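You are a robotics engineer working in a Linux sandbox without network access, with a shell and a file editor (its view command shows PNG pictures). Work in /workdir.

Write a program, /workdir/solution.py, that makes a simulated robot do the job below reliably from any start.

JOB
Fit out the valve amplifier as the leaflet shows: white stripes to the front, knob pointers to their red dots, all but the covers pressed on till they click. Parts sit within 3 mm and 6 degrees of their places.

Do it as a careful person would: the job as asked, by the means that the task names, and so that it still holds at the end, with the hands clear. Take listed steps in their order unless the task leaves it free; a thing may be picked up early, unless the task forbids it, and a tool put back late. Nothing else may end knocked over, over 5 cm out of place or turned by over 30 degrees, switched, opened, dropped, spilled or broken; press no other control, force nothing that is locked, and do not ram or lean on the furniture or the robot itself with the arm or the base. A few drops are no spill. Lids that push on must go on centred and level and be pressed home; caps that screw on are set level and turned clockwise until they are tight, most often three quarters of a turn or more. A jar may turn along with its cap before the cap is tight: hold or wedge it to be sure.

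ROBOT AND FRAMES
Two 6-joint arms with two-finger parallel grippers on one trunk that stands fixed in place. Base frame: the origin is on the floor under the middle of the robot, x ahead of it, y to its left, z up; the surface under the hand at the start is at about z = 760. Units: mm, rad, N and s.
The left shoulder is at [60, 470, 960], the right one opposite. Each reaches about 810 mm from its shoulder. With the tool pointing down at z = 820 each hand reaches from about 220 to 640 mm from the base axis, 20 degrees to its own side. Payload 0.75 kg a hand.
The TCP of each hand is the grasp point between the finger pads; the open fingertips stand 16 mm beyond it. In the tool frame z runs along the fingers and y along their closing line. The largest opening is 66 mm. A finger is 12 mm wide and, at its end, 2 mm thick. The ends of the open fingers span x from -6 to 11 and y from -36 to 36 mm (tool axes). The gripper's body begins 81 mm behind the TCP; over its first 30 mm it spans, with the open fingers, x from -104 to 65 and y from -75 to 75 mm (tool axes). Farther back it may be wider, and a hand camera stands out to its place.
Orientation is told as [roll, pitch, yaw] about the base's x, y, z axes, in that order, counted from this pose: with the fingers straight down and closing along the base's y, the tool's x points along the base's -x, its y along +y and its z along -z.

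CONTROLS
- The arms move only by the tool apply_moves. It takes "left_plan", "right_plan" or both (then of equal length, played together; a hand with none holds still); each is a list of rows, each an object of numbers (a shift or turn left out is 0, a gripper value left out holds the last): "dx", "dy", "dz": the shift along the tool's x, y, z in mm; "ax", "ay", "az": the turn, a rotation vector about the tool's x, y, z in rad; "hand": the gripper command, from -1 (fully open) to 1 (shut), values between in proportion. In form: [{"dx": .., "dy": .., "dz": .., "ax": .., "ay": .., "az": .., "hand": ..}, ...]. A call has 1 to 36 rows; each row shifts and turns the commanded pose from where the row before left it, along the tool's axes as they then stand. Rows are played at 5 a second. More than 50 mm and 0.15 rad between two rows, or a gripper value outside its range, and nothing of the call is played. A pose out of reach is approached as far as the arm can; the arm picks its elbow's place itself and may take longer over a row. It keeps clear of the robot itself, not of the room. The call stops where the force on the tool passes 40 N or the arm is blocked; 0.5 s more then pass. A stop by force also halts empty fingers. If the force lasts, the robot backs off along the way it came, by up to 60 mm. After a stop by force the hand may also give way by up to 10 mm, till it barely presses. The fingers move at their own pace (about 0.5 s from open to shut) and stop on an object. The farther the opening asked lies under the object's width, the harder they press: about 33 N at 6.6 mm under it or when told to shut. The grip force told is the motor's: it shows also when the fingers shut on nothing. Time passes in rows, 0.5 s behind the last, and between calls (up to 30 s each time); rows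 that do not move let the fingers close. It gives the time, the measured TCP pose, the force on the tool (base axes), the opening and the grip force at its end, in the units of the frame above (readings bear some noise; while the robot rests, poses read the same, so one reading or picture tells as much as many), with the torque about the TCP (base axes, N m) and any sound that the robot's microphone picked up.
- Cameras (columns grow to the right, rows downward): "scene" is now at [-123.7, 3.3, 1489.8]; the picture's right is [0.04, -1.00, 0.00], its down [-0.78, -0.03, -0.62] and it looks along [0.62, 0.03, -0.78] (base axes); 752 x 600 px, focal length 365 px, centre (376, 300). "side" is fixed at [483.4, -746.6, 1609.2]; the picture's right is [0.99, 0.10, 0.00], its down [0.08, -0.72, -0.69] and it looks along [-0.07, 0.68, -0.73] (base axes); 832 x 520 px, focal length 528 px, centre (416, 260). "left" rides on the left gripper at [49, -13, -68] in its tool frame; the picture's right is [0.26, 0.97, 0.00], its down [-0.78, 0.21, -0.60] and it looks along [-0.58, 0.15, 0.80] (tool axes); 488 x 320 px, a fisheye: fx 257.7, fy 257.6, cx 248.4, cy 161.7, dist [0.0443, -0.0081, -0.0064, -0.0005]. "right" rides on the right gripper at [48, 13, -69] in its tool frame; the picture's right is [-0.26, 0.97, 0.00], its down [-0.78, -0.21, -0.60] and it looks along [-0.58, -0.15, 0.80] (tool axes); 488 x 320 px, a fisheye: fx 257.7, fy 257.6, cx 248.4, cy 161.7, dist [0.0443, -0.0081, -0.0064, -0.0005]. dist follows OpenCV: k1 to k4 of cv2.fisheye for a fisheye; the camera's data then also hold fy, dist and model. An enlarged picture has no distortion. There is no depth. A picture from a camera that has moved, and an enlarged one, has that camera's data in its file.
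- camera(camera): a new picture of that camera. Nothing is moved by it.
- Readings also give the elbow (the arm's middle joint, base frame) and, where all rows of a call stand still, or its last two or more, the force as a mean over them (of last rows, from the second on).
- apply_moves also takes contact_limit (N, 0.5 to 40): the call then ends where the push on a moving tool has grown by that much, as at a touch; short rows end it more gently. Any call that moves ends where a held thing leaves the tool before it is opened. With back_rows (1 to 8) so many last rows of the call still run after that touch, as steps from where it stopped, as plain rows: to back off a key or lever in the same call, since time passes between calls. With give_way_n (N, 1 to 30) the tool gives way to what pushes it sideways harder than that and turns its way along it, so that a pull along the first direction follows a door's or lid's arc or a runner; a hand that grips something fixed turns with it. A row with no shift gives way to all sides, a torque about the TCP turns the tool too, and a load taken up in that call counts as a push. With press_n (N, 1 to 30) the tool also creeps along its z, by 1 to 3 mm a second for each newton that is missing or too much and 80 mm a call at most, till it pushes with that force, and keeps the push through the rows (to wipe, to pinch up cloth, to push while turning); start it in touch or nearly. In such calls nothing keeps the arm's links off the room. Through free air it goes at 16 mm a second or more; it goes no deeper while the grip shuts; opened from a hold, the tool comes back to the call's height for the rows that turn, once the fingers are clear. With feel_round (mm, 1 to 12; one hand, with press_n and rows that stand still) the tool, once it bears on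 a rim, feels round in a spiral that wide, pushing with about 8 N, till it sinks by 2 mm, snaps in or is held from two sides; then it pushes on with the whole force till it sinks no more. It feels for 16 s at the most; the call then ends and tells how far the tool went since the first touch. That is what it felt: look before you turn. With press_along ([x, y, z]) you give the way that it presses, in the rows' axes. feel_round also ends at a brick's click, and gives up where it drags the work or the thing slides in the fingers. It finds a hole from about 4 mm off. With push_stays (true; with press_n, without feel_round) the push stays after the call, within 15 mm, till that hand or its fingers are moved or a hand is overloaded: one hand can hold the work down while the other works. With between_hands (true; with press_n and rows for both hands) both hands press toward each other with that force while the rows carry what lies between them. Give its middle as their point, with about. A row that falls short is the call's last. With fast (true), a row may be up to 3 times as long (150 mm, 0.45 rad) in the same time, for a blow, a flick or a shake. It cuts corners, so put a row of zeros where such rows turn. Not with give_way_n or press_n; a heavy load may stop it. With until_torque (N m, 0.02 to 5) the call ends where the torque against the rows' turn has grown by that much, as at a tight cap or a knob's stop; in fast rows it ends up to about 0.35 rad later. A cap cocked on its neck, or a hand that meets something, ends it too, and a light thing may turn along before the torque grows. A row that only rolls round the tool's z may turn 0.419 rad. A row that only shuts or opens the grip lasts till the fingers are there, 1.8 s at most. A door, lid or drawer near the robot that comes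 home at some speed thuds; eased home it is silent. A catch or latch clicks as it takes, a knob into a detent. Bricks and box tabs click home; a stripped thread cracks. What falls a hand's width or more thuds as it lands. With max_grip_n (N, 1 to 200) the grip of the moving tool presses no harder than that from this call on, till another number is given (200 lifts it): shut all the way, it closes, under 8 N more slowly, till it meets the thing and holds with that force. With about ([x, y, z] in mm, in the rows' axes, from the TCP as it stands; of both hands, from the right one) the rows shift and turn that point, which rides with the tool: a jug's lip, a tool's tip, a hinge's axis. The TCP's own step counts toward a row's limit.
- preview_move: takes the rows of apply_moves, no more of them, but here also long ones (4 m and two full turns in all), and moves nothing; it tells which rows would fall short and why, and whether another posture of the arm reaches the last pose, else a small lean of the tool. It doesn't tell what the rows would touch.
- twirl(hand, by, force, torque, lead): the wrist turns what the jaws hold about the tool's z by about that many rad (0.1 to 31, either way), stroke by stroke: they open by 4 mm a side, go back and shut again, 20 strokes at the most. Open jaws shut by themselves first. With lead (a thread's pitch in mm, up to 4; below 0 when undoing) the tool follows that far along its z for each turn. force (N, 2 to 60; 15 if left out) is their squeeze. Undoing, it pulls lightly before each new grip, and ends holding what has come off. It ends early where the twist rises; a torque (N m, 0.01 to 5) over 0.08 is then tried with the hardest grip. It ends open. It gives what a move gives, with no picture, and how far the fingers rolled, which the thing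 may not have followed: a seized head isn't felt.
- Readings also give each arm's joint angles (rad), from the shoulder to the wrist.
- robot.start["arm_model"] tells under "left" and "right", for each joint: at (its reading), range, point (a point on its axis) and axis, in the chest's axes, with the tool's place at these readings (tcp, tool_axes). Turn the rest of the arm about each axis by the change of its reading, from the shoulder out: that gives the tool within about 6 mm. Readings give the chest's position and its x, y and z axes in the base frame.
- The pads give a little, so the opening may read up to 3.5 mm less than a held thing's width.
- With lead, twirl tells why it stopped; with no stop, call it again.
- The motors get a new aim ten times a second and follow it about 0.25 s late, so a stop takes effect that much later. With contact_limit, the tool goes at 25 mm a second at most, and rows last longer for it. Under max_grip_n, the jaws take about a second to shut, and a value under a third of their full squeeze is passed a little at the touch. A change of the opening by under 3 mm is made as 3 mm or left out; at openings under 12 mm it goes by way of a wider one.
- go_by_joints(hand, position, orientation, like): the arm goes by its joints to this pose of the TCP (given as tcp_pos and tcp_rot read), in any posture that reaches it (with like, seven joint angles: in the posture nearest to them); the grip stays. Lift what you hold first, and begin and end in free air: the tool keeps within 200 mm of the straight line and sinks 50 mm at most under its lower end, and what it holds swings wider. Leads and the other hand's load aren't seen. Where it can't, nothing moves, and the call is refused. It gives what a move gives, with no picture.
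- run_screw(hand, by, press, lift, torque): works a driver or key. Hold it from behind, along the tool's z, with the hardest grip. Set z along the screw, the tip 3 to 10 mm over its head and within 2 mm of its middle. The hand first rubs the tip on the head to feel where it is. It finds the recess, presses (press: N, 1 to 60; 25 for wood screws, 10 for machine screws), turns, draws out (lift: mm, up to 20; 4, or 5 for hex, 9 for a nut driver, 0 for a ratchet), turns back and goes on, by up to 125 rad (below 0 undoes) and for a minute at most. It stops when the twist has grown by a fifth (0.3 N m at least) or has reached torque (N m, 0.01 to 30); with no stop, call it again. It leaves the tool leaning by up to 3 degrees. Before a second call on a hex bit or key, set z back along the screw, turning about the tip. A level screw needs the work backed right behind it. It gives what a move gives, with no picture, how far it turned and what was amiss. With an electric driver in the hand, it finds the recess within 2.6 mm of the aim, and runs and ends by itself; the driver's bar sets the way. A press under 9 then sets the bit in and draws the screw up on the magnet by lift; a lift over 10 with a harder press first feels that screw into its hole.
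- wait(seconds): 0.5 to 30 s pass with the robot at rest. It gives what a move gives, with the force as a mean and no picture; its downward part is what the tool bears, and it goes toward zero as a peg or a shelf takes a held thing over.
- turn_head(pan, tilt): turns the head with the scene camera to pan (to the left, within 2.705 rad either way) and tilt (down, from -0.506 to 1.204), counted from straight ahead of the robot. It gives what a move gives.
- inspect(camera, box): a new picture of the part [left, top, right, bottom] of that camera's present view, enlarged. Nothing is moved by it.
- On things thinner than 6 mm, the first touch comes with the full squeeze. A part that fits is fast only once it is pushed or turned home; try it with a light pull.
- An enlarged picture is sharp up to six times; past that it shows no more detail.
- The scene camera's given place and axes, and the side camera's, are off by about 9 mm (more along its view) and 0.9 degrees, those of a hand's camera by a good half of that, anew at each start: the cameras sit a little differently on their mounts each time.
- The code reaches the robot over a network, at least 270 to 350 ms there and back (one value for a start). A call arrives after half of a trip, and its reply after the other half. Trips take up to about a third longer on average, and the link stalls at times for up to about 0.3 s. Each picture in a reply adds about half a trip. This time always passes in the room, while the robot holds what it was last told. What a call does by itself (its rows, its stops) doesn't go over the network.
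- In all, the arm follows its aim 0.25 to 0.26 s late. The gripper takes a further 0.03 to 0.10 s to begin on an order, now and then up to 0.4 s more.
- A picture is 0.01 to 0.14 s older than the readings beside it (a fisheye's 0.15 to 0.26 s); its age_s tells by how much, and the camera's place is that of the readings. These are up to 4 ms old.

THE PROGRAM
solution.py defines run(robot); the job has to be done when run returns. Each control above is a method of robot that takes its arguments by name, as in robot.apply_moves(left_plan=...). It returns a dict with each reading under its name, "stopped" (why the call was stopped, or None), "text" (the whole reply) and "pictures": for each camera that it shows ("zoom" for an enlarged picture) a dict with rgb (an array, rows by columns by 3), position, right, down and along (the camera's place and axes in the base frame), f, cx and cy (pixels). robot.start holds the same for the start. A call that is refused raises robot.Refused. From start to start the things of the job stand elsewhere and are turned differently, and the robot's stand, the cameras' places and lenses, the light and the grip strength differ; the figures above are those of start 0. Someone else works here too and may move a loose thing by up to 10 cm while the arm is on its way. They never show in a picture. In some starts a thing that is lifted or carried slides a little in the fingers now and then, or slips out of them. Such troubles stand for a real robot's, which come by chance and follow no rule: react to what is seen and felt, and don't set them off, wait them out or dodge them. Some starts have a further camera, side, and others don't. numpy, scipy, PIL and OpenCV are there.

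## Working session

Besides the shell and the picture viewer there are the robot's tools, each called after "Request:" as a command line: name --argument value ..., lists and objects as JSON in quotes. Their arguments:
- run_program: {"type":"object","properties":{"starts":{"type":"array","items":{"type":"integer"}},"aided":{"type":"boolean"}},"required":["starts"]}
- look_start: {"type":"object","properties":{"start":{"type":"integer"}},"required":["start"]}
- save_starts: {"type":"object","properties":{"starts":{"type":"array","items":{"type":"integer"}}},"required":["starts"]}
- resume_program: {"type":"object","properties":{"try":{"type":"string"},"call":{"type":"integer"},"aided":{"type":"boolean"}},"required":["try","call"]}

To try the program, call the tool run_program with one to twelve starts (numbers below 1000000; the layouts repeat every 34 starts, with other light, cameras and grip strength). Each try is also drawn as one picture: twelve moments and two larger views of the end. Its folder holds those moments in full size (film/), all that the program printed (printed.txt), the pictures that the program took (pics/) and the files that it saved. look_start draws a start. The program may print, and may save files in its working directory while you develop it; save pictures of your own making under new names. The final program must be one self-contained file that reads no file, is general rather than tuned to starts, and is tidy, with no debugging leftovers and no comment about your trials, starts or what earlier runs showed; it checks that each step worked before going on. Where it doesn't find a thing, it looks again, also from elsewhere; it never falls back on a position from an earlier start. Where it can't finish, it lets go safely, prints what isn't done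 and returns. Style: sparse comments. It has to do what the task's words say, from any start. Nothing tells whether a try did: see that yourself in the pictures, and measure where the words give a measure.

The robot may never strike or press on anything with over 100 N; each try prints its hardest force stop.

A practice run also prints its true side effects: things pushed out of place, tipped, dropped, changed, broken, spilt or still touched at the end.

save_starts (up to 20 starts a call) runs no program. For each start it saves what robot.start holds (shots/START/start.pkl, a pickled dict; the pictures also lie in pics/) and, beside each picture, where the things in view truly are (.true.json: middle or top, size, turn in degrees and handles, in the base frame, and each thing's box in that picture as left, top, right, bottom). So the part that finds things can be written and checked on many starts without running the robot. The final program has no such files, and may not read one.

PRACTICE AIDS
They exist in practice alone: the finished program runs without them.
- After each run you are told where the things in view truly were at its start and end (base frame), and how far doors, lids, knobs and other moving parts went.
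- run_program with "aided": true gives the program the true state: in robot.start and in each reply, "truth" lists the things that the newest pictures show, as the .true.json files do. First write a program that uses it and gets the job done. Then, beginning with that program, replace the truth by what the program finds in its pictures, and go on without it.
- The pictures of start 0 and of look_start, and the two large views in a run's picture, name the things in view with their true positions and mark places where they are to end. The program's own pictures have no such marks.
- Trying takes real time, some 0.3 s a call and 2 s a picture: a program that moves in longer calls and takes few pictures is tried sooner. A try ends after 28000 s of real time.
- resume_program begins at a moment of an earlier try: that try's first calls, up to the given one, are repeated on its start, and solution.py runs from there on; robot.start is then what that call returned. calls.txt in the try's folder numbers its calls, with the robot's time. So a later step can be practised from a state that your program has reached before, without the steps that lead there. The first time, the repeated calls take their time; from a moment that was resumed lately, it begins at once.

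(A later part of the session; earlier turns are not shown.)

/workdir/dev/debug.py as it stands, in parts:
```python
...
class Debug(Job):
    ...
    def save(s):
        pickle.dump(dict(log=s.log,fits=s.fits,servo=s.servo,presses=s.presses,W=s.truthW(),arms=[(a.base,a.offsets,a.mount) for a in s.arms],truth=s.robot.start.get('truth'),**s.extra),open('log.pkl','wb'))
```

Request:
run_program --starts '[2070,2071,2072,2073,2074,2075,2076,2077,2078,2079]'

```text
start 2070: the program ran to its end; ended at 1963 s after 1212 calls; force stops 0; side effects: none; picture: runs/044_start2070/film.png
truly, at the start (base frame, mm): transformer cover middle [470.0, -305.0, 792.0], turned -90.0 degrees; transformer cover middle [470.0, -415.0, 792.0], turned -90.0 degrees; power valve middle [293.0, 265.0, 811.0], turned -88.0 degrees; power valve middle [390.0, 196.0, 811.0], turned -88.0 degrees; power valve middle [392.0, 124.0, 811.0], turned -88.0 degrees; power valve middle [485.0, 199.0, 811.0], turned -88.0 degrees; driver valve middle [297.0, 121.0, 799.0], turned -88.0 degrees; driver valve middle [388.0, 268.0, 799.0], turned -88.0 degrees; rectifier valve middle [487.0, 127.0, 817.0], turned -88.0 degrees; capacitor middle [351.0, 158.0, 783.0], turned -59.0 degrees; capacitor middle [451.0, 255.0, 783.0], turned -166.0 degrees; valve shield middle [357.0, -254.0, 786.0], turned -28.0 degrees; valve shield middle [381.0, -343.0, 786.0], turned -53.0 degrees; amplifier knob middle [290.0, -313.0, 776.0], turned -106.0 degrees; amplifier knob middle [285.0, -360.0, 776.0], turned -90.0 degrees; amplifier knob middle [285.0, -430.0, 776.0], turned -90.0 degrees
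truly, at the end (base frame, mm): transformer cover middle [447.0, -178.0, 828.0], turned -90.0 degrees; transformer cover middle [447.0, 28.0, 828.0], turned -90.0 degrees; power valve middle [380.0, 18.0, 847.0], turned -92.0 degrees; power valve middle [380.0, -44.0, 847.0], turned -90.0 degrees; power valve middle [380.0, -168.0, 847.0], turned -90.0 degrees; power valve middle [380.0, -106.0, 847.0], turned -90.0 degrees; driver valve middle [316.0, -128.0, 835.0], turned -90.0 degrees; driver valve middle [316.0, -22.0, 835.0], turned -90.0 degrees; rectifier valve middle [447.0, -75.0, 853.0], turned -90.0 degrees; capacitor middle [447.0, -28.0, 837.0], turned -90.0 degrees; capacitor middle [447.0, -122.0, 837.0], turned -91.0 degrees; valve shield middle [316.0, -128.0, 838.0], turned -75.0 degrees; valve shield middle [316.0, -22.0, 838.0], turned -99.0 degrees; amplifier knob middle [314.0, -183.0, 816.0], turned -89.0 degrees; amplifier knob middle [314.0, -75.0, 816.0], turned -88.0 degrees; amplifier knob middle [314.0, 33.0, 816.0], turned -91.0 degrees

start 2071: the program ran to its end; ended at 2229 s after 1308 calls; force stops 0; side effects: none; picture: runs/044_start2071/film.png
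truly, at the start (base frame, mm): transformer cover middle [466.0, -157.0, 792.0], turned -88.0 degrees; transformer cover middle [451.0, -282.0, 792.0], turned -69.0 degrees; power valve middle [318.0, 441.0, 811.0], turned -95.0 degrees; power valve middle [406.0, 360.0, 811.0], turned -95.0 degrees; power valve middle [399.0, 289.0, 811.0], turned -95.0 degrees; power valve middle [500.0, 351.0, 811.0], turned -95.0 degrees; driver valve middle [314.0, 264.0, 783.0], turned -110.0 degrees; driver valve middle [413.0, 432.0, 799.0], turned -95.0 degrees; rectifier valve middle [494.0, 280.0, 817.0], turned -95.0 degrees; capacitor middle [363.0, 424.0, 783.0], turned 82.0 degrees; capacitor middle [507.0, 423.0, 801.0], turned -95.0 degrees; valve shield middle [397.0, -112.0, 786.0], turned -39.0 degrees; valve shield middle [356.0, -285.0, 786.0], turned -145.0 degrees; amplifier knob middle [300.0, -142.0, 776.0], turned 134.0 degrees; amplifier knob middle [290.0, -229.0, 776.0], turned -92.0 degrees; amplifier knob middle [295.0, -297.0, 776.0], turned -15.0 degrees
truly, at the end (base frame, mm): transformer cover middle [447.0, -28.0, 828.0], turned -180.0 degrees; transformer cover middle [446.0, 179.0, 828.0], turned 0.0 degrees; power valve middle [380.0, 106.0, 847.0], turned -90.0 degrees; power valve middle [380.0, 44.0, 847.0], turned -90.0 degrees; power valve middle [380.0, -18.0, 847.0], turned -89.0 degrees; power valve middle [380.0, 168.0, 847.0], turned -90.0 degrees; driver valve middle [316.0, 128.0, 835.0], turned -90.0 degrees; driver valve middle [316.0, 22.0, 835.0], turned -90.0 degrees; rectifier valve middle [447.0, 75.0, 853.0], turned -90.0 degrees; capacitor middle [447.0, 122.0, 837.0], turned -90.0 degrees; capacitor middle [447.0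, 28.0, 837.0], turned -90.0 degrees; valve shield middle [316.0, 22.0, 838.0], turned -105.0 degrees; valve shield middle [316.0, 128.0, 838.0], turned -100.0 degrees; amplifier knob middle [314.0, 183.0, 816.0], turned -92.0 degrees; amplifier knob middle [314.0, -33.0, 816.0], turned -89.0 degrees; amplifier knob middle [314.0, 75.0, 816.0], turned -90.0 degrees

start 2072: the program ran to its end; ended at 2047 s after 1299 calls; force stops 0; side effects: none; picture: runs/044_start2072/film.png
truly, at the start (base frame, mm): transformer cover middle [481.0, -155.0, 792.0], turned -92.0 degrees; transformer cover middle [492.0, -278.0, 792.0], turned 157.0 degrees; power valve middle [295.0, 443.0, 811.0], turned -93.0 degrees; power valve middle [386.0, 366.0, 811.0], turned -93.0 degrees; power valve middle [382.0, 294.0, 811.0], turned -93.0 degrees; power valve middle [481.0, 361.0, 811.0], turned -93.0 degrees; driver valve middle [287.0, 299.0, 799.0], turned -93.0 degrees; driver valve middle [390.0, 438.0, 799.0], turned -93.0 degrees; rectifier valve middle [477.0, 289.0, 817.0], turned -93.0 degrees; capacitor middle [436.0, 444.0, 783.0], turned -79.0 degrees; capacitor middle [432.0, 350.0, 783.0], turned 96.0 degrees; valve shield middle [405.0, -181.0, 786.0], turned -47.0 degrees; valve shield middle [381.0, -309.0, 786.0], turned -125.0 degrees; amplifier knob middle [298.0, -159.0, 776.0], turned -99.0 degrees; amplifier knob middle [294.0, -204.0, 776.0], turned -92.0 degrees; amplifier knob middle [292.0, -274.0, 776.0], turned -92.0 degrees
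truly, at the end (base frame, mm): transformer cover middle [446.0, 178.0, 828.0], turned 0.0 degrees; transformer cover middle [446.0, -28.0, 828.0], turned 90.0 degrees; power valve middle [380.0, 168.0, 847.0], turned -90.0 degrees; power valve middle [380.0, 106.0, 847.0], turned -90.0 degrees; power valve middle [380.0, 44.0, 847.0], turned -91.0 degrees; power valve middle [380.0, -18.0, 847.0], turned -90.0 degrees; driver valve middle [316.0, 22.0, 835.0], turned -90.0 degrees; driver valve middle [316.0, 128.0, 835.0], turned -90.0 degrees; rectifier valve middle [447.0, 75.0, 853.0], turned -90.0 degrees; capacitor middle [447.0, 28.0, 837.0], turned -90.0 degrees; capacitor middle [447.0, 122.0, 837.0], turned -90.0 degrees; valve shield middle [316.0, 22.0, 838.0], turned -115.0 degrees; valve shield middle [316.0, 128.0, 838.0], turned -75.0 degrees; amplifier knob middle [314.0, 183.0, 816.0], turned -91.0 degrees; amplifier knob middle [314.0, 75.0, 816.0], turned -91.0 degrees; amplifier knob middle [314.0, -33.0, 816.0], turned -89.0 degrees

start 2073: the program ran to its end; ended at 2010 s after 1278 calls; force stops 0; side effects: none; picture: runs/044_start2073/film.png
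truly, at the start (base frame, mm): transformer cover middle [532.0, -126.0, 792.0], turned 143.0 degrees; transformer cover middle [532.0, -220.0, 792.0], turned -85.0 degrees; power valve middle [319.0, 477.0, 811.0], turned -87.0 degrees; power valve middle [418.0, 410.0, 811.0], turned -87.0 degrees; power valve middle [421.0, 338.0, 811.0], turned -87.0 degrees; power valve middle [513.0, 414.0, 811.0], turned -87.0 degrees; driver valve middle [327.0, 333.0, 799.0], turned -87.0 degrees; driver valve middle [414.0, 482.0, 799.0], turned -87.0 degrees; rectifier valve middle [516.0, 342.0, 817.0], turned -87.0 degrees; capacitor middle [323.0, 405.0, 801.0], turned -87.0 degrees; capacitor middle [482.0, 506.0, 783.0], turned -125.0 degrees; valve shield middle [424.0, -72.0, 786.0], turned 22.0 degrees; valve shield middle [417.0, -228.0, 786.0], turned -25.0 degrees; amplifier knob middle [336.0, -113.0, 776.0], turned -85.0 degrees; amplifier knob middle [342.0, -183.0, 776.0], turned -85.0 degrees; amplifier knob middle [349.0, -253.0, 776.0], turned -85.0 degrees
truly, at the end (base frame, mm): transformer cover middle [496.0, 229.0, 828.0], turned -90.0 degrees; transformer cover middle [497.0, 22.0, 828.0], turned -90.0 degrees; power valve middle [430.0, 32.0, 847.0], turned -90.0 degrees; power valve middle [430.0, 94.0, 847.0], turned -90.0 degrees; power valve middle [430.0, 156.0, 847.0], turned -90.0 degrees; power valve middle [430.0, 218.0, 847.0], turned -90.0 degrees; driver valve middle [366.0, 72.0, 835.0], turned -89.0 degrees; driver valve middle [366.0, 178.0, 835.0], turned -90.0 degrees; rectifier valve middle [497.0, 125.0, 853.0], turned -90.0 degrees; capacitor middle [497.0, 78.0, 837.0], turned -90.0 degrees; capacitor middle [497.0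, 172.0, 837.0], turned -90.0 degrees; valve shield middle [366.0, 178.0, 838.0], turned -166.0 degrees; valve shield middle [366.0, 72.0, 838.0], turned -93.0 degrees; amplifier knob middle [364.0, 233.0, 816.0], turned -92.0 degrees; amplifier knob middle [364.0, 17.0, 816.0], turned -90.0 degrees; amplifier knob middle [364.0, 125.0, 816.0], turned -90.0 degrees

start 2074: the program ran to its end; ended at 2148 s after 1251 calls; force stops 0; side effects: none; picture: runs/044_start2074/film.png
truly, at the start (base frame, mm): transformer cover middle [468.0, -145.0, 792.0], turned -88.0 degrees; transformer cover middle [473.0, -255.0, 792.0], turned -88.0 degrees; power valve middle [276.0, 414.0, 811.0], turned -82.0 degrees; power valve middle [379.0, 355.0, 811.0], turned -82.0 degrees; power valve middle [389.0, 284.0, 811.0], turned -82.0 degrees; power valve middle [473.0, 368.0, 811.0], turned -82.0 degrees; driver valve middle [295.0, 271.0, 799.0], turned -82.0 degrees; driver valve middle [370.0, 427.0, 799.0], turned -82.0 degrees; rectifier valve middle [483.0, 297.0, 817.0], turned -82.0 degrees; capacitor middle [251.0, 337.0, 783.0], turned -51.0 degrees; capacitor middle [320.0, 346.0, 783.0], turned 100.0 degrees; valve shield middle [362.0, -170.0, 786.0], turned -157.0 degrees; valve shield middle [373.0, -318.0, 786.0], turned 60.0 degrees; amplifier knob middle [296.0, -140.0, 776.0], turned -107.0 degrees; amplifier knob middle [286.0, -208.0, 776.0], turned -88.0 degrees; amplifier knob middle [289.0, -278.0, 776.0], turned -88.0 degrees
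truly, at the end (base frame, mm): transformer cover middle [447.0, 179.0, 828.0], turned -90.0 degrees; transformer cover middle [446.0, -29.0, 828.0], turned -180.0 degrees; power valve middle [380.0, 168.0, 847.0], turned -90.0 degrees; power valve middle [380.0, 106.0, 847.0], turned -90.0 degrees; power valve middle [380.0, 44.0, 847.0], turned -91.0 degrees; power valve middle [380.0, -18.0, 847.0], turned -88.0 degrees; driver valve middle [316.0, 128.0, 835.0], turned -90.0 degrees; driver valve middle [316.0, 22.0, 835.0], turned -93.0 degrees; rectifier valve middle [447.0, 75.0, 853.0], turned -90.0 degrees; capacitor middle [447.0, 28.0, 837.0], turned -90.0 degrees; capacitor middle [447.0, 122.0, 837.0], turned -90.0 degrees; valve shield middle [316.0, 128.0, 838.0], turned -128.0 degrees; valve shield middle [316.0, 22.0, 838.0], turned 30.0 degrees; amplifier knob middle [314.0, -33.0, 816.0], turned -89.0 degrees; amplifier knob middle [314.0, 183.0, 816.0], turned -90.0 degrees; amplifier knob middle [314.0, 75.0, 816.0], turned -91.0 degrees

start 2075: the program ran to its end; ended at 2294 s after 1388 calls; force stops 0; side effects: none; picture: runs/044_start2075/film.png
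truly, at the start (base frame, mm): transformer cover middle [470.0, -155.0, 792.0], turned -90.0 degrees; transformer cover middle [464.0, -254.0, 792.0], turned -1.0 degrees; power valve middle [307.0, 454.0, 811.0], turned -94.0 degrees; power valve middle [424.0, 363.0, 782.0], turned -17.0 degrees; power valve middle [393.0, 304.0, 811.0], turned -94.0 degrees; power valve middle [492.0, 370.0, 811.0], turned -94.0 degrees; driver valve middle [298.0, 310.0, 799.0], turned -94.0 degrees; driver valve middle [402.0, 448.0, 799.0], turned -94.0 degrees; rectifier valve middle [488.0, 298.0, 817.0], turned -94.0 degrees; capacitor middle [303.0, 420.0, 783.0], turned -72.0 degrees; capacitor middle [458.0, 435.0, 783.0], turned 66.0 degrees; valve shield middle [231.0, -132.0, 785.0], turned -174.0 degrees; valve shield middle [357.0, -303.0, 786.0], turned 11.0 degrees; amplifier knob middle [285.0, -140.0, 776.0], turned -90.0 degrees; amplifier knob middle [285.0, -210.0, 776.0], turned -90.0 degrees; amplifier knob middle [285.0, -280.0, 776.0], turned -90.0 degrees
truly, at the end (base frame, mm): transformer cover middle [446.0, 178.0, 828.0], turned -90.0 degrees; transformer cover middle [446.0, -28.0, 828.0], turned -179.0 degrees; power valve middle [380.0, 44.0, 847.0], turned -90.0 degrees; power valve middle [380.0, 168.0, 847.0], turned -90.0 degrees; power valve middle [380.0, 106.0, 847.0], turned -91.0 degrees; power valve middle [380.0, -18.0, 847.0], turned -90.0 degrees; driver valve middle [316.0, 128.0, 835.0], turned -90.0 degrees; driver valve middle [316.0, 22.0, 835.0], turned -90.0 degrees; rectifier valve middle [447.0, 75.0, 853.0], turned -90.0 degrees; capacitor middle [447.0, 122.0, 837.0], turned -91.0 degrees; capacitor middle [447.0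, 28.0, 837.0], turned -90.0 degrees; valve shield middle [316.0, 22.0, 838.0], turned 121.0 degrees; valve shield middle [316.0, 128.0, 838.0], turned -135.0 degrees; amplifier knob middle [314.0, 183.0, 816.0], turned -91.0 degrees; amplifier knob middle [314.0, 75.0, 816.0], turned -91.0 degrees; amplifier knob middle [314.0, -33.0, 816.0], turned -89.0 degrees

start 2076: the program ran to its end; ended at 2145 s after 1319 calls; force stops 0; side effects: none; picture: runs/044_start2076/film.png
truly, at the start (base frame, mm): transformer cover middle [584.0, -256.0, 792.0], turned -93.0 degrees; transformer cover middle [578.0, -366.0, 792.0], turned -93.0 degrees; power valve middle [393.0, 343.0, 811.0], turned -94.0 degrees; power valve middle [484.0, 265.0, 811.0], turned -94.0 degrees; power valve middle [479.0, 194.0, 811.0], turned -94.0 degrees; power valve middle [578.0, 259.0, 811.0], turned -94.0 degrees; driver valve middle [384.0, 200.0, 799.0], turned -94.0 degrees; driver valve middle [488.0, 337.0, 799.0], turned -94.0 degrees; rectifier valve middle [574.0, 188.0, 817.0], turned -94.0 degrees; capacitor middle [543.0, 334.0, 783.0], turned 137.0 degrees; capacitor middle [444.0, 335.0, 783.0], turned -9.0 degrees; valve shield middle [452.0, -218.0, 786.0], turned -68.0 degrees; valve shield middle [480.0, -297.0, 786.0], turned 11.0 degrees; amplifier knob middle [400.0, -230.0, 776.0], turned -93.0 degrees; amplifier knob middle [378.0, -303.0, 776.0], turned 92.0 degrees; amplifier knob middle [392.0, -370.0, 776.0], turned -93.0 degrees
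truly, at the end (base frame, mm): transformer cover middle [547.0, -128.0, 828.0], turned -89.0 degrees; transformer cover middle [547.0, 77.0, 828.0], turned 0.0 degrees; power valve middle [480.0, -56.0, 847.0], turned -90.0 degrees; power valve middle [480.0, 6.0, 847.0], turned -90.0 degrees; power valve middle [480.0, 68.0, 847.0], turned -91.0 degrees; power valve middle [480.0, -118.0, 847.0], turned -89.0 degrees; driver valve middle [416.0, -78.0, 835.0], turned -90.0 degrees; driver valve middle [416.0, 28.0, 835.0], turned -90.0 degrees; rectifier valve middle [547.0, -25.0, 853.0], turned -90.0 degrees; capacitor middle [547.0, -72.0, 837.0], turned -90.0 degrees; capacitor middle [547.0, 22.0, 837.0], turned -90.0 degrees; valve shield middle [416.0, 28.0, 838.0], turned -106.0 degrees; valve shield middle [416.0, -78.0, 838.0], turned -117.0 degrees; amplifier knob middle [414.0, 83.0, 816.0], turned -91.0 degrees; amplifier knob middle [414.0, -133.0, 816.0], turned -91.0 degrees; amplifier knob middle [414.0, -25.0, 816.0], turned -89.0 degrees

start 2077: the program ran to its end; ended at 2018 s after 1218 calls; force stops 0; side effects: none; picture: runs/044_start2077/film.png
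truly, at the start (base frame, mm): transformer cover middle [474.0, -333.0, 792.0], turned -105.0 degrees; transformer cover middle [474.0, -424.0, 792.0], turned -89.0 degrees; power valve middle [286.0, 266.0, 811.0], turned -87.0 degrees; power valve middle [368.0, 190.0, 811.0], turned -65.0 degrees; power valve middle [387.0, 126.0, 811.0], turned -87.0 degrees; power valve middle [479.0, 202.0, 811.0], turned -87.0 degrees; driver valve middle [292.0, 122.0, 799.0], turned -87.0 degrees; driver valve middle [381.0, 270.0, 799.0], turned -87.0 degrees; rectifier valve middle [482.0, 130.0, 817.0], turned -87.0 degrees; capacitor middle [259.0, 171.0, 783.0], turned -132.0 degrees; capacitor middle [505.0, 280.0, 783.0], turned -160.0 degrees; valve shield middle [387.0, -263.0, 786.0], turned -110.0 degrees; valve shield middle [366.0, -483.0, 786.0], turned 0.0 degrees; amplifier knob middle [287.0, -301.0, 776.0], turned -89.0 degrees; amplifier knob middle [270.0, -351.0, 776.0], turned -66.0 degrees; amplifier knob middle [289.0, -441.0, 776.0], turned -89.0 degrees
truly, at the end (base frame, mm): transformer cover middle [448.0, 29.0, 828.0], turned -180.0 degrees; transformer cover middle [447.0, -178.0, 828.0], turned -90.0 degrees; power valve middle [380.0, -44.0, 847.0], turned -89.0 degrees; power valve middle [380.0, 18.0, 847.0], turned -90.0 degrees; power valve middle [380.0, -168.0, 847.0], turned -90.0 degrees; power valve middle [380.0, -106.0, 847.0], turned -90.0 degrees; driver valve middle [316.0, -22.0, 835.0], turned -89.0 degrees; driver valve middle [316.0, -128.0, 835.0], turned -89.0 degrees; rectifier valve middle [447.0, -75.0, 853.0], turned -89.0 degrees; capacitor middle [447.0, -122.0, 837.0], turned -90.0 degrees; capacitor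 middle [447.0, -28.0, 837.0], turned -90.0 degrees; valve shield middle [316.0, -128.0, 838.0], turned -120.0 degrees; valve shield middle [316.0, -22.0, 838.0], turned 60.0 degrees; amplifier knob middle [314.0, 33.0, 816.0], turned -91.0 degrees; amplifier knob middle [314.0, -183.0, 816.0], turned -89.0 degrees; amplifier knob middle [314.0, -75.0, 816.0], turned -89.0 degrees

start 2078: the program ran to its end; ended at 2509 s after 1467 calls; force stops 0; side effects: none; picture: runs/044_start2078/film.png
truly, at the start (base frame, mm): transformer cover middle [531.0, -219.0, 792.0], turned -31.0 degrees; transformer cover middle [520.0, -315.0, 792.0], turned -90.0 degrees; power valve middle [335.0, 388.0, 811.0], turned -90.0 degrees; power valve middle [439.0, 300.0, 813.0], turned 72.0 degrees; power valve middle [430.0, 244.0, 811.0], turned -90.0 degrees; power valve middle [525.0, 316.0, 811.0], turned -90.0 degrees; driver valve middle [335.0, 244.0, 799.0], turned -90.0 degrees; driver valve middle [430.0, 388.0, 799.0], turned -90.0 degrees; rectifier valve middle [525.0, 244.0, 817.0], turned -90.0 degrees; capacitor middle [379.0, 311.0, 783.0], turned -110.0 degrees; capacitor middle [486.0, 401.0, 783.0], turned 20.0 degrees; valve shield middle [432.0, -146.0, 787.0], turned 80.0 degrees; valve shield middle [434.0, -260.0, 786.0], turned -62.0 degrees; amplifier knob middle [335.0, -190.0, 776.0], turned -90.0 degrees; amplifier knob middle [335.0, -260.0, 776.0], turned -90.0 degrees; amplifier knob middle [351.0, -342.0, 776.0], turned 44.0 degrees
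truly, at the end (base frame, mm): transformer cover middle [496.0, 129.0, 828.0], turned 90.0 degrees; transformer cover middle [496.0, -79.0, 828.0], turned 90.0 degrees; power valve middle [430.0, -68.0, 847.0], turned -89.0 degrees; power valve middle [430.0, 118.0, 847.0], turned -89.0 degrees; power valve middle [430.0, 56.0, 847.0], turned -91.0 degrees; power valve middle [430.0, -6.0, 847.0], turned -90.0 degrees; driver valve middle [366.0, 78.0, 835.0], turned -90.0 degrees; driver valve middle [366.0, -28.0, 835.0], turned -90.0 degrees; rectifier valve middle [497.0, 25.0, 853.0], turned -90.0 degrees; capacitor middle [497.0, -22.0, 837.0], turned -89.0 degrees; capacitor middle [497.0, 72.0, 837.0], turned -90.0 degrees; valve shield middle [366.0, -28.0, 838.0], turned -90.0 degrees; valve shield middle [366.0, 78.0, 838.0], turned -101.0 degrees; amplifier knob middle [364.0, 133.0, 816.0], turned -90.0 degrees; amplifier knob middle [364.0, 25.0, 816.0], turned -90.0 degrees; amplifier knob middle [364.0, -83.0, 816.0], turned -90.0 degrees

start 2079: the program ran to its end; ended at 1829 s after 1160 calls; force stops 0; side effects: none; picture: runs/044_start2079/film.png
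truly, at the start (base frame, mm): transformer cover middle [573.0, -313.0, 792.0], turned -92.0 degrees; transformer cover middle [569.0, -423.0, 792.0], turned -92.0 degrees; power valve middle [381.0, 286.0, 811.0], turned -90.0 degrees; power valve middle [477.0, 214.0, 811.0], turned -90.0 degrees; power valve middle [477.0, 142.0, 811.0], turned -90.0 degrees; power valve middle [552.0, 246.0, 783.0], turned 101.0 degrees; driver valve middle [367.0, 171.0, 783.0], turned 123.0 degrees; driver valve middle [476.0, 286.0, 799.0], turned -90.0 degrees; rectifier valve middle [572.0, 143.0, 817.0], turned -90.0 degrees; capacitor middle [382.0, 214.0, 801.0], turned -90.0 degrees; capacitor middle [571.0, 287.0, 801.0], turned -90.0 degrees; valve shield middle [426.0, -448.0, 786.0], turned 67.0 degrees; valve shield middle [498.0, -402.0, 786.0], turned 13.0 degrees; amplifier knob middle [380.0, -278.0, 776.0], turned -68.0 degrees; amplifier knob middle [386.0, -362.0, 776.0], turned -92.0 degrees; amplifier knob middle [366.0, -415.0, 776.0], turned -31.0 degrees
truly, at the end (base frame, mm): transformer cover middle [547.0, -178.0, 828.0], turned -90.0 degrees; transformer cover middle [547.0, 29.0, 828.0], turned 0.0 degrees; power valve middle [480.0, -106.0, 847.0], turned -90.0 degrees; power valve middle [480.0, -44.0, 847.0], turned -90.0 degrees; power valve middle [480.0, 18.0, 847.0], turned -90.0 degrees; power valve middle [480.0, -168.0, 847.0], turned -90.0 degrees; driver valve middle [416.0, -128.0, 835.0], turned -90.0 degrees; driver valve middle [416.0, -22.0, 835.0], turned -90.0 degrees; rectifier valve middle [547.0, -75.0, 853.0], turned -90.0 degrees; capacitor middle [547.0, -122.0, 837.0], turned -91.0 degrees; capacitor middle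 [547.0, -28.0, 837.0], turned -91.0 degrees; valve shield middle [416.0, -128.0, 838.0], turned -90.0 degrees; valve shield middle [416.0, -22.0, 838.0], turned -64.0 degrees; amplifier knob middle [414.0, -75.0, 816.0], turned -89.0 degrees; amplifier knob middle [414.0, 33.0, 816.0], turned -89.0 degrees; amplifier knob middle [414.0, -183.0, 816.0], turned -92.0 degrees
```

```bash
cd /workdir && for d in runs/044_*; do echo "$d printed: [$(cat $d/printed.txt 2>/dev/null)]"; done; ls runs/044_start2070; head -20 runs/044_start2070/calls.txt | cut -c1-260; grep -i -c -E "snap|click" runs/044_*/calls.txt; grep -i -E "thud|pop|left the tool|stopped" runs/044_*/calls.txt | cut -c1-260 | head -40
```

```text
runs/044_start2070 printed: []
runs/044_start2071 printed: []
runs/044_start2072 printed: []
runs/044_start2073 printed: []
runs/044_start2074 printed: []
runs/044_start2075 printed: []
runs/044_start2076 printed: []
runs/044_start2077 printed: []
runs/044_start2078 printed: []
runs/044_start2079 printed: []
calls.txt
film
film.png
pics
printed.txt
solution.py
1 2.2 s go_by_joints
2 3.8 s go_by_joints
3 5.5 s turn_head
4 5.8 s camera
5 6.4 s inspect
6 7.0 s inspect
7 12.0 s apply_moves
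8 13.3 s wait
9 13.7 s camera
10 17.1 s apply_moves
11 18.5 s wait
12 18.9 s camera
13 21.5 s apply_moves
14 22.8 s wait
15 23.2 s camera
16 26.1 s apply_moves
17 27.4 s wait
18 27.8 s camera
19 32.9 s apply_moves
20 34.3 s wait
runs/044_start2070/calls.txt:0
runs/044_start2071/calls.txt:0
runs/044_start2072/calls.txt:0
runs/044_start2073/calls.txt:0
runs/044_start2074/calls.txt:0
runs/044_start2075/calls.txt:0
runs/044_start2076/calls.txt:0
runs/044_start2077/calls.txt:0
runs/044_start2078/calls.txt:0
runs/044_start2079/calls.txt:0
```

View /workdir/runs/044_start2078/film.png

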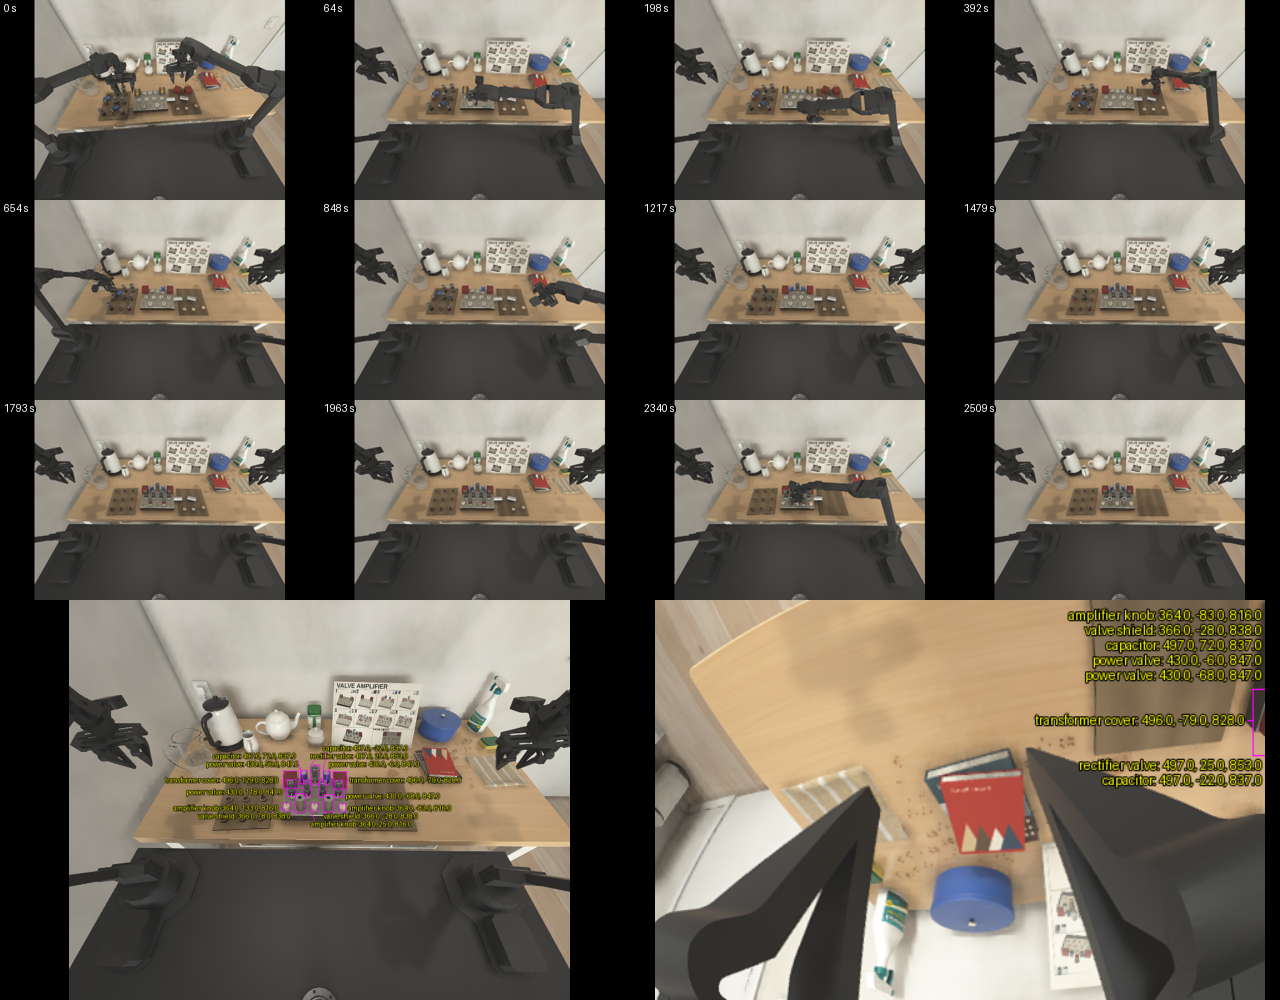

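```bash
cd /workdir && ls runs/044_start2070/pics | head -12; ls runs/044_start2070/pics | wc -l; cat runs/044_start2070/pics/$(ls runs/044_start2070/pics | grep json | sed -n 60p) | head -c 900; echo; cat > dev/infer.py <<'EOF'
import sys,glob,os,re,json
for d in sorted(glob.glob(f'/workdir/runs/{sys.argv[1]}_*')):
    names=sorted((f for f in os.listdir(d+'/pics') if not f.endswith('.json')),key=lambda f:int(re.match(r'\d+',f).group()))
    s=''.join({'scene':'S','left':'L','right':'R','zoom':'.','side':'x'}.get(re.sub(r'^\d+_|\..*$','',f),'?') for f in names)
    print(os.path.basename(d),len(names));print(s)
EOF
python3 dev/infer.py 044 | cut -c1-1500
```

```text
000_left.json
000_left.png
000_right.json
000_right.png
000_scene.json
000_scene.png
000_side.json
000_side.png
005_scene.json
005_scene.png
006_zoom.json
006_zoom.png
518
{"position": [-123.6, -0.1, 1489.9], "right": [-0.0002, -1.0, 0.0], "down": [-0.7842, 0.0002, -0.6205], "along": [0.6205, -0.0001, -0.7842], "f": 2193.7, "cx": 265.4, "cy": 259.5, "age_s": 0.099}
044_start2070 259
SLRxS..LLLLLLLLRRRRRRRR..S...LLLLLLLLRRRRRRRR.........S.........S...................S.....................S.........S.........S.........S.........S.........S.........S.........S..........S..........S.............S..............S...............................
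044_start2071 298
SLRxS..LLLLLLLLRRRRRRRR..S...LLLLLLLLRRRRRRRR....S.RRRRR.RRRRR..............S.........S.............S.........S........................S.........S.........S.........S.........S.........S.........S...................S.............S..........S..........S..............S...............................
044_start2072 279
SLRxS..LLLLLLLLRRRRRRRR..S...LLLLLLLLRRRRRRRR..............S.........S........................S..........................S.........S...................S.........S.........S.........S.........S.........S.............S..........S..........S..............S..........................
044_start2073 284
SLRxS..LLLLLLLLRRRRRRRR..S...LLLLLLLLRRRRRRRR..............S....S.RRRRR.........S.........S..........................S...........S.........S.........S.........S.........S.........S.........S.............S........S.............S..........S...................S..........................
044_start2074 284
SLRxS..LLLLLLLLRRRRRRRR..S...LLLLLLLLRRRRRRRR.............S..............S.........S.........................S........................S.........S.........S.........S..........S.........S.........S.........S........S..........S..........S..........S..............S.....................
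044_start2075 305
SLRxS..LLLLLLLLRRRRRRRR..S...LLLLLLLLRRRRRRRR.............S..............S.........S........................S........................S.........S.........S.........S.........S........................S.........S.........S.............S........S..........S..........S...................S.....................
044_start2076 295
SLRxS..LLLLLLLLRRRRRRRR..S...LLLLLLLLRRRRRRRR..............S.........S...................S.......S.LLLLL..........................S.........S....................S.........S.........S.........S.........S.........S........S..........S..........S..........S..............S..........................
044_start2077 281
SLRxS..LLLLLLLLRRRRRRRR..S...LLLLLLLLRRRRRRRR.............S.........S.........S...................S...................S.........S.........S.........S.........S..L.L.L.L.L........S.........S.........S..........S..........S.............S...................S..........................
044_start2078 335
SLRxS..LLLLLLLLRRRRRRRR..S...LLLLLLLLRRRRRRRR..............S.........S.......................S.........S.........S...LLLLLLLLRRRRRRRR..........................S.........S.........S.........S.........S..L.L.L.L.L............S.........S.........S........S..........S.............S..........S..............S...............................
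044_start2079 261
SLRxS..LLLLLLLLRRRRRRRR..S...LLLLLLLLRRRRRRRR..............S.........S.........S.........S.........S.....................S.........S.........S.........S...................S.........S..........S..........S..........S...................S..........................
```

```bash
cd /workdir && cat > dev/events.py <<'EOF'
import sys,glob,os,re,json
from PIL import Image,ImageDraw
def seq(d):
    names=sorted((f for f in os.listdir(d+'/pics') if not f.endswith('.json')),key=lambda f:int(re.match(r'\d+',f).group()))
    s=''.join({'scene':'S','left':'L','right':'R','zoom':'.','side':'x'}.get(re.sub(r'^\d+_|\..*$','',f),'?') for f in names)
    return names,s
def sheet(d,files,out,cols=4,w=420,h=335):
    rows=(len(files)+cols-1)//cols
    im=Image.new('RGB',(cols*w,rows*h))
    for i,f in enumerate(files):
        p=Image.open(d+'/pics/'+f).convert('RGB');p.thumbnail((w,h))
        ImageDraw.Draw(p).text((3,3),os.path.basename(d)[-4:]+' '+f,fill=(255,255,0))
        im.paste(p,(i%cols*w,i//cols*h))
    im.save(out)
if __name__=='__main__':
    for st in sys.argv[2:]:
        d=f'/workdir/runs/{sys.argv[1]}_start{st}'
        names,s=seq(d)
        for k,m in enumerate(m for m in re.finditer(r'S\.(LLL|RRR)|S\.\.\.LLLL',s) if m.start()>40):
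            j=m.start();i=s.rfind('S',0,j)
            fs=[names[x] for x in range(i-2,j) if s[x]=='.']
            sheet(d,fs[:2]+fs[2:][-10:],f'/workdir/v/ev_{st}_{k}.png');print(st,k,fs)
EOF
python3 dev/events.py 044 2071 2073 2076 2078
```

```text
2071 0 ['076_zoom.png', '077_zoom.png', '079_zoom.png', '080_zoom.png', '081_zoom.png', '155_zoom.png', '156_zoom.png', '160_zoom.png', '161_zoom.png']
2073 0 ['222_zoom.png', '223_zoom.png', '229_zoom.png', '230_zoom.png', '233_zoom.png', '234_zoom.png']
2076 0 ['380_zoom.png', '381_zoom.png', '383_zoom.png', '388_zoom.png', '391_zoom.png', '396_zoom.png', '399_zoom.png', '402_zoom.png', '403_zoom.png']
2078 0 ['422_zoom.png', '423_zoom.png', '425_zoom.png', '430_zoom.png', '433_zoom.png', '436_zoom.png', '439_zoom.png', '446_zoom.png', '447_zoom.png', '450_zoom.png', '451_zoom.png']
```

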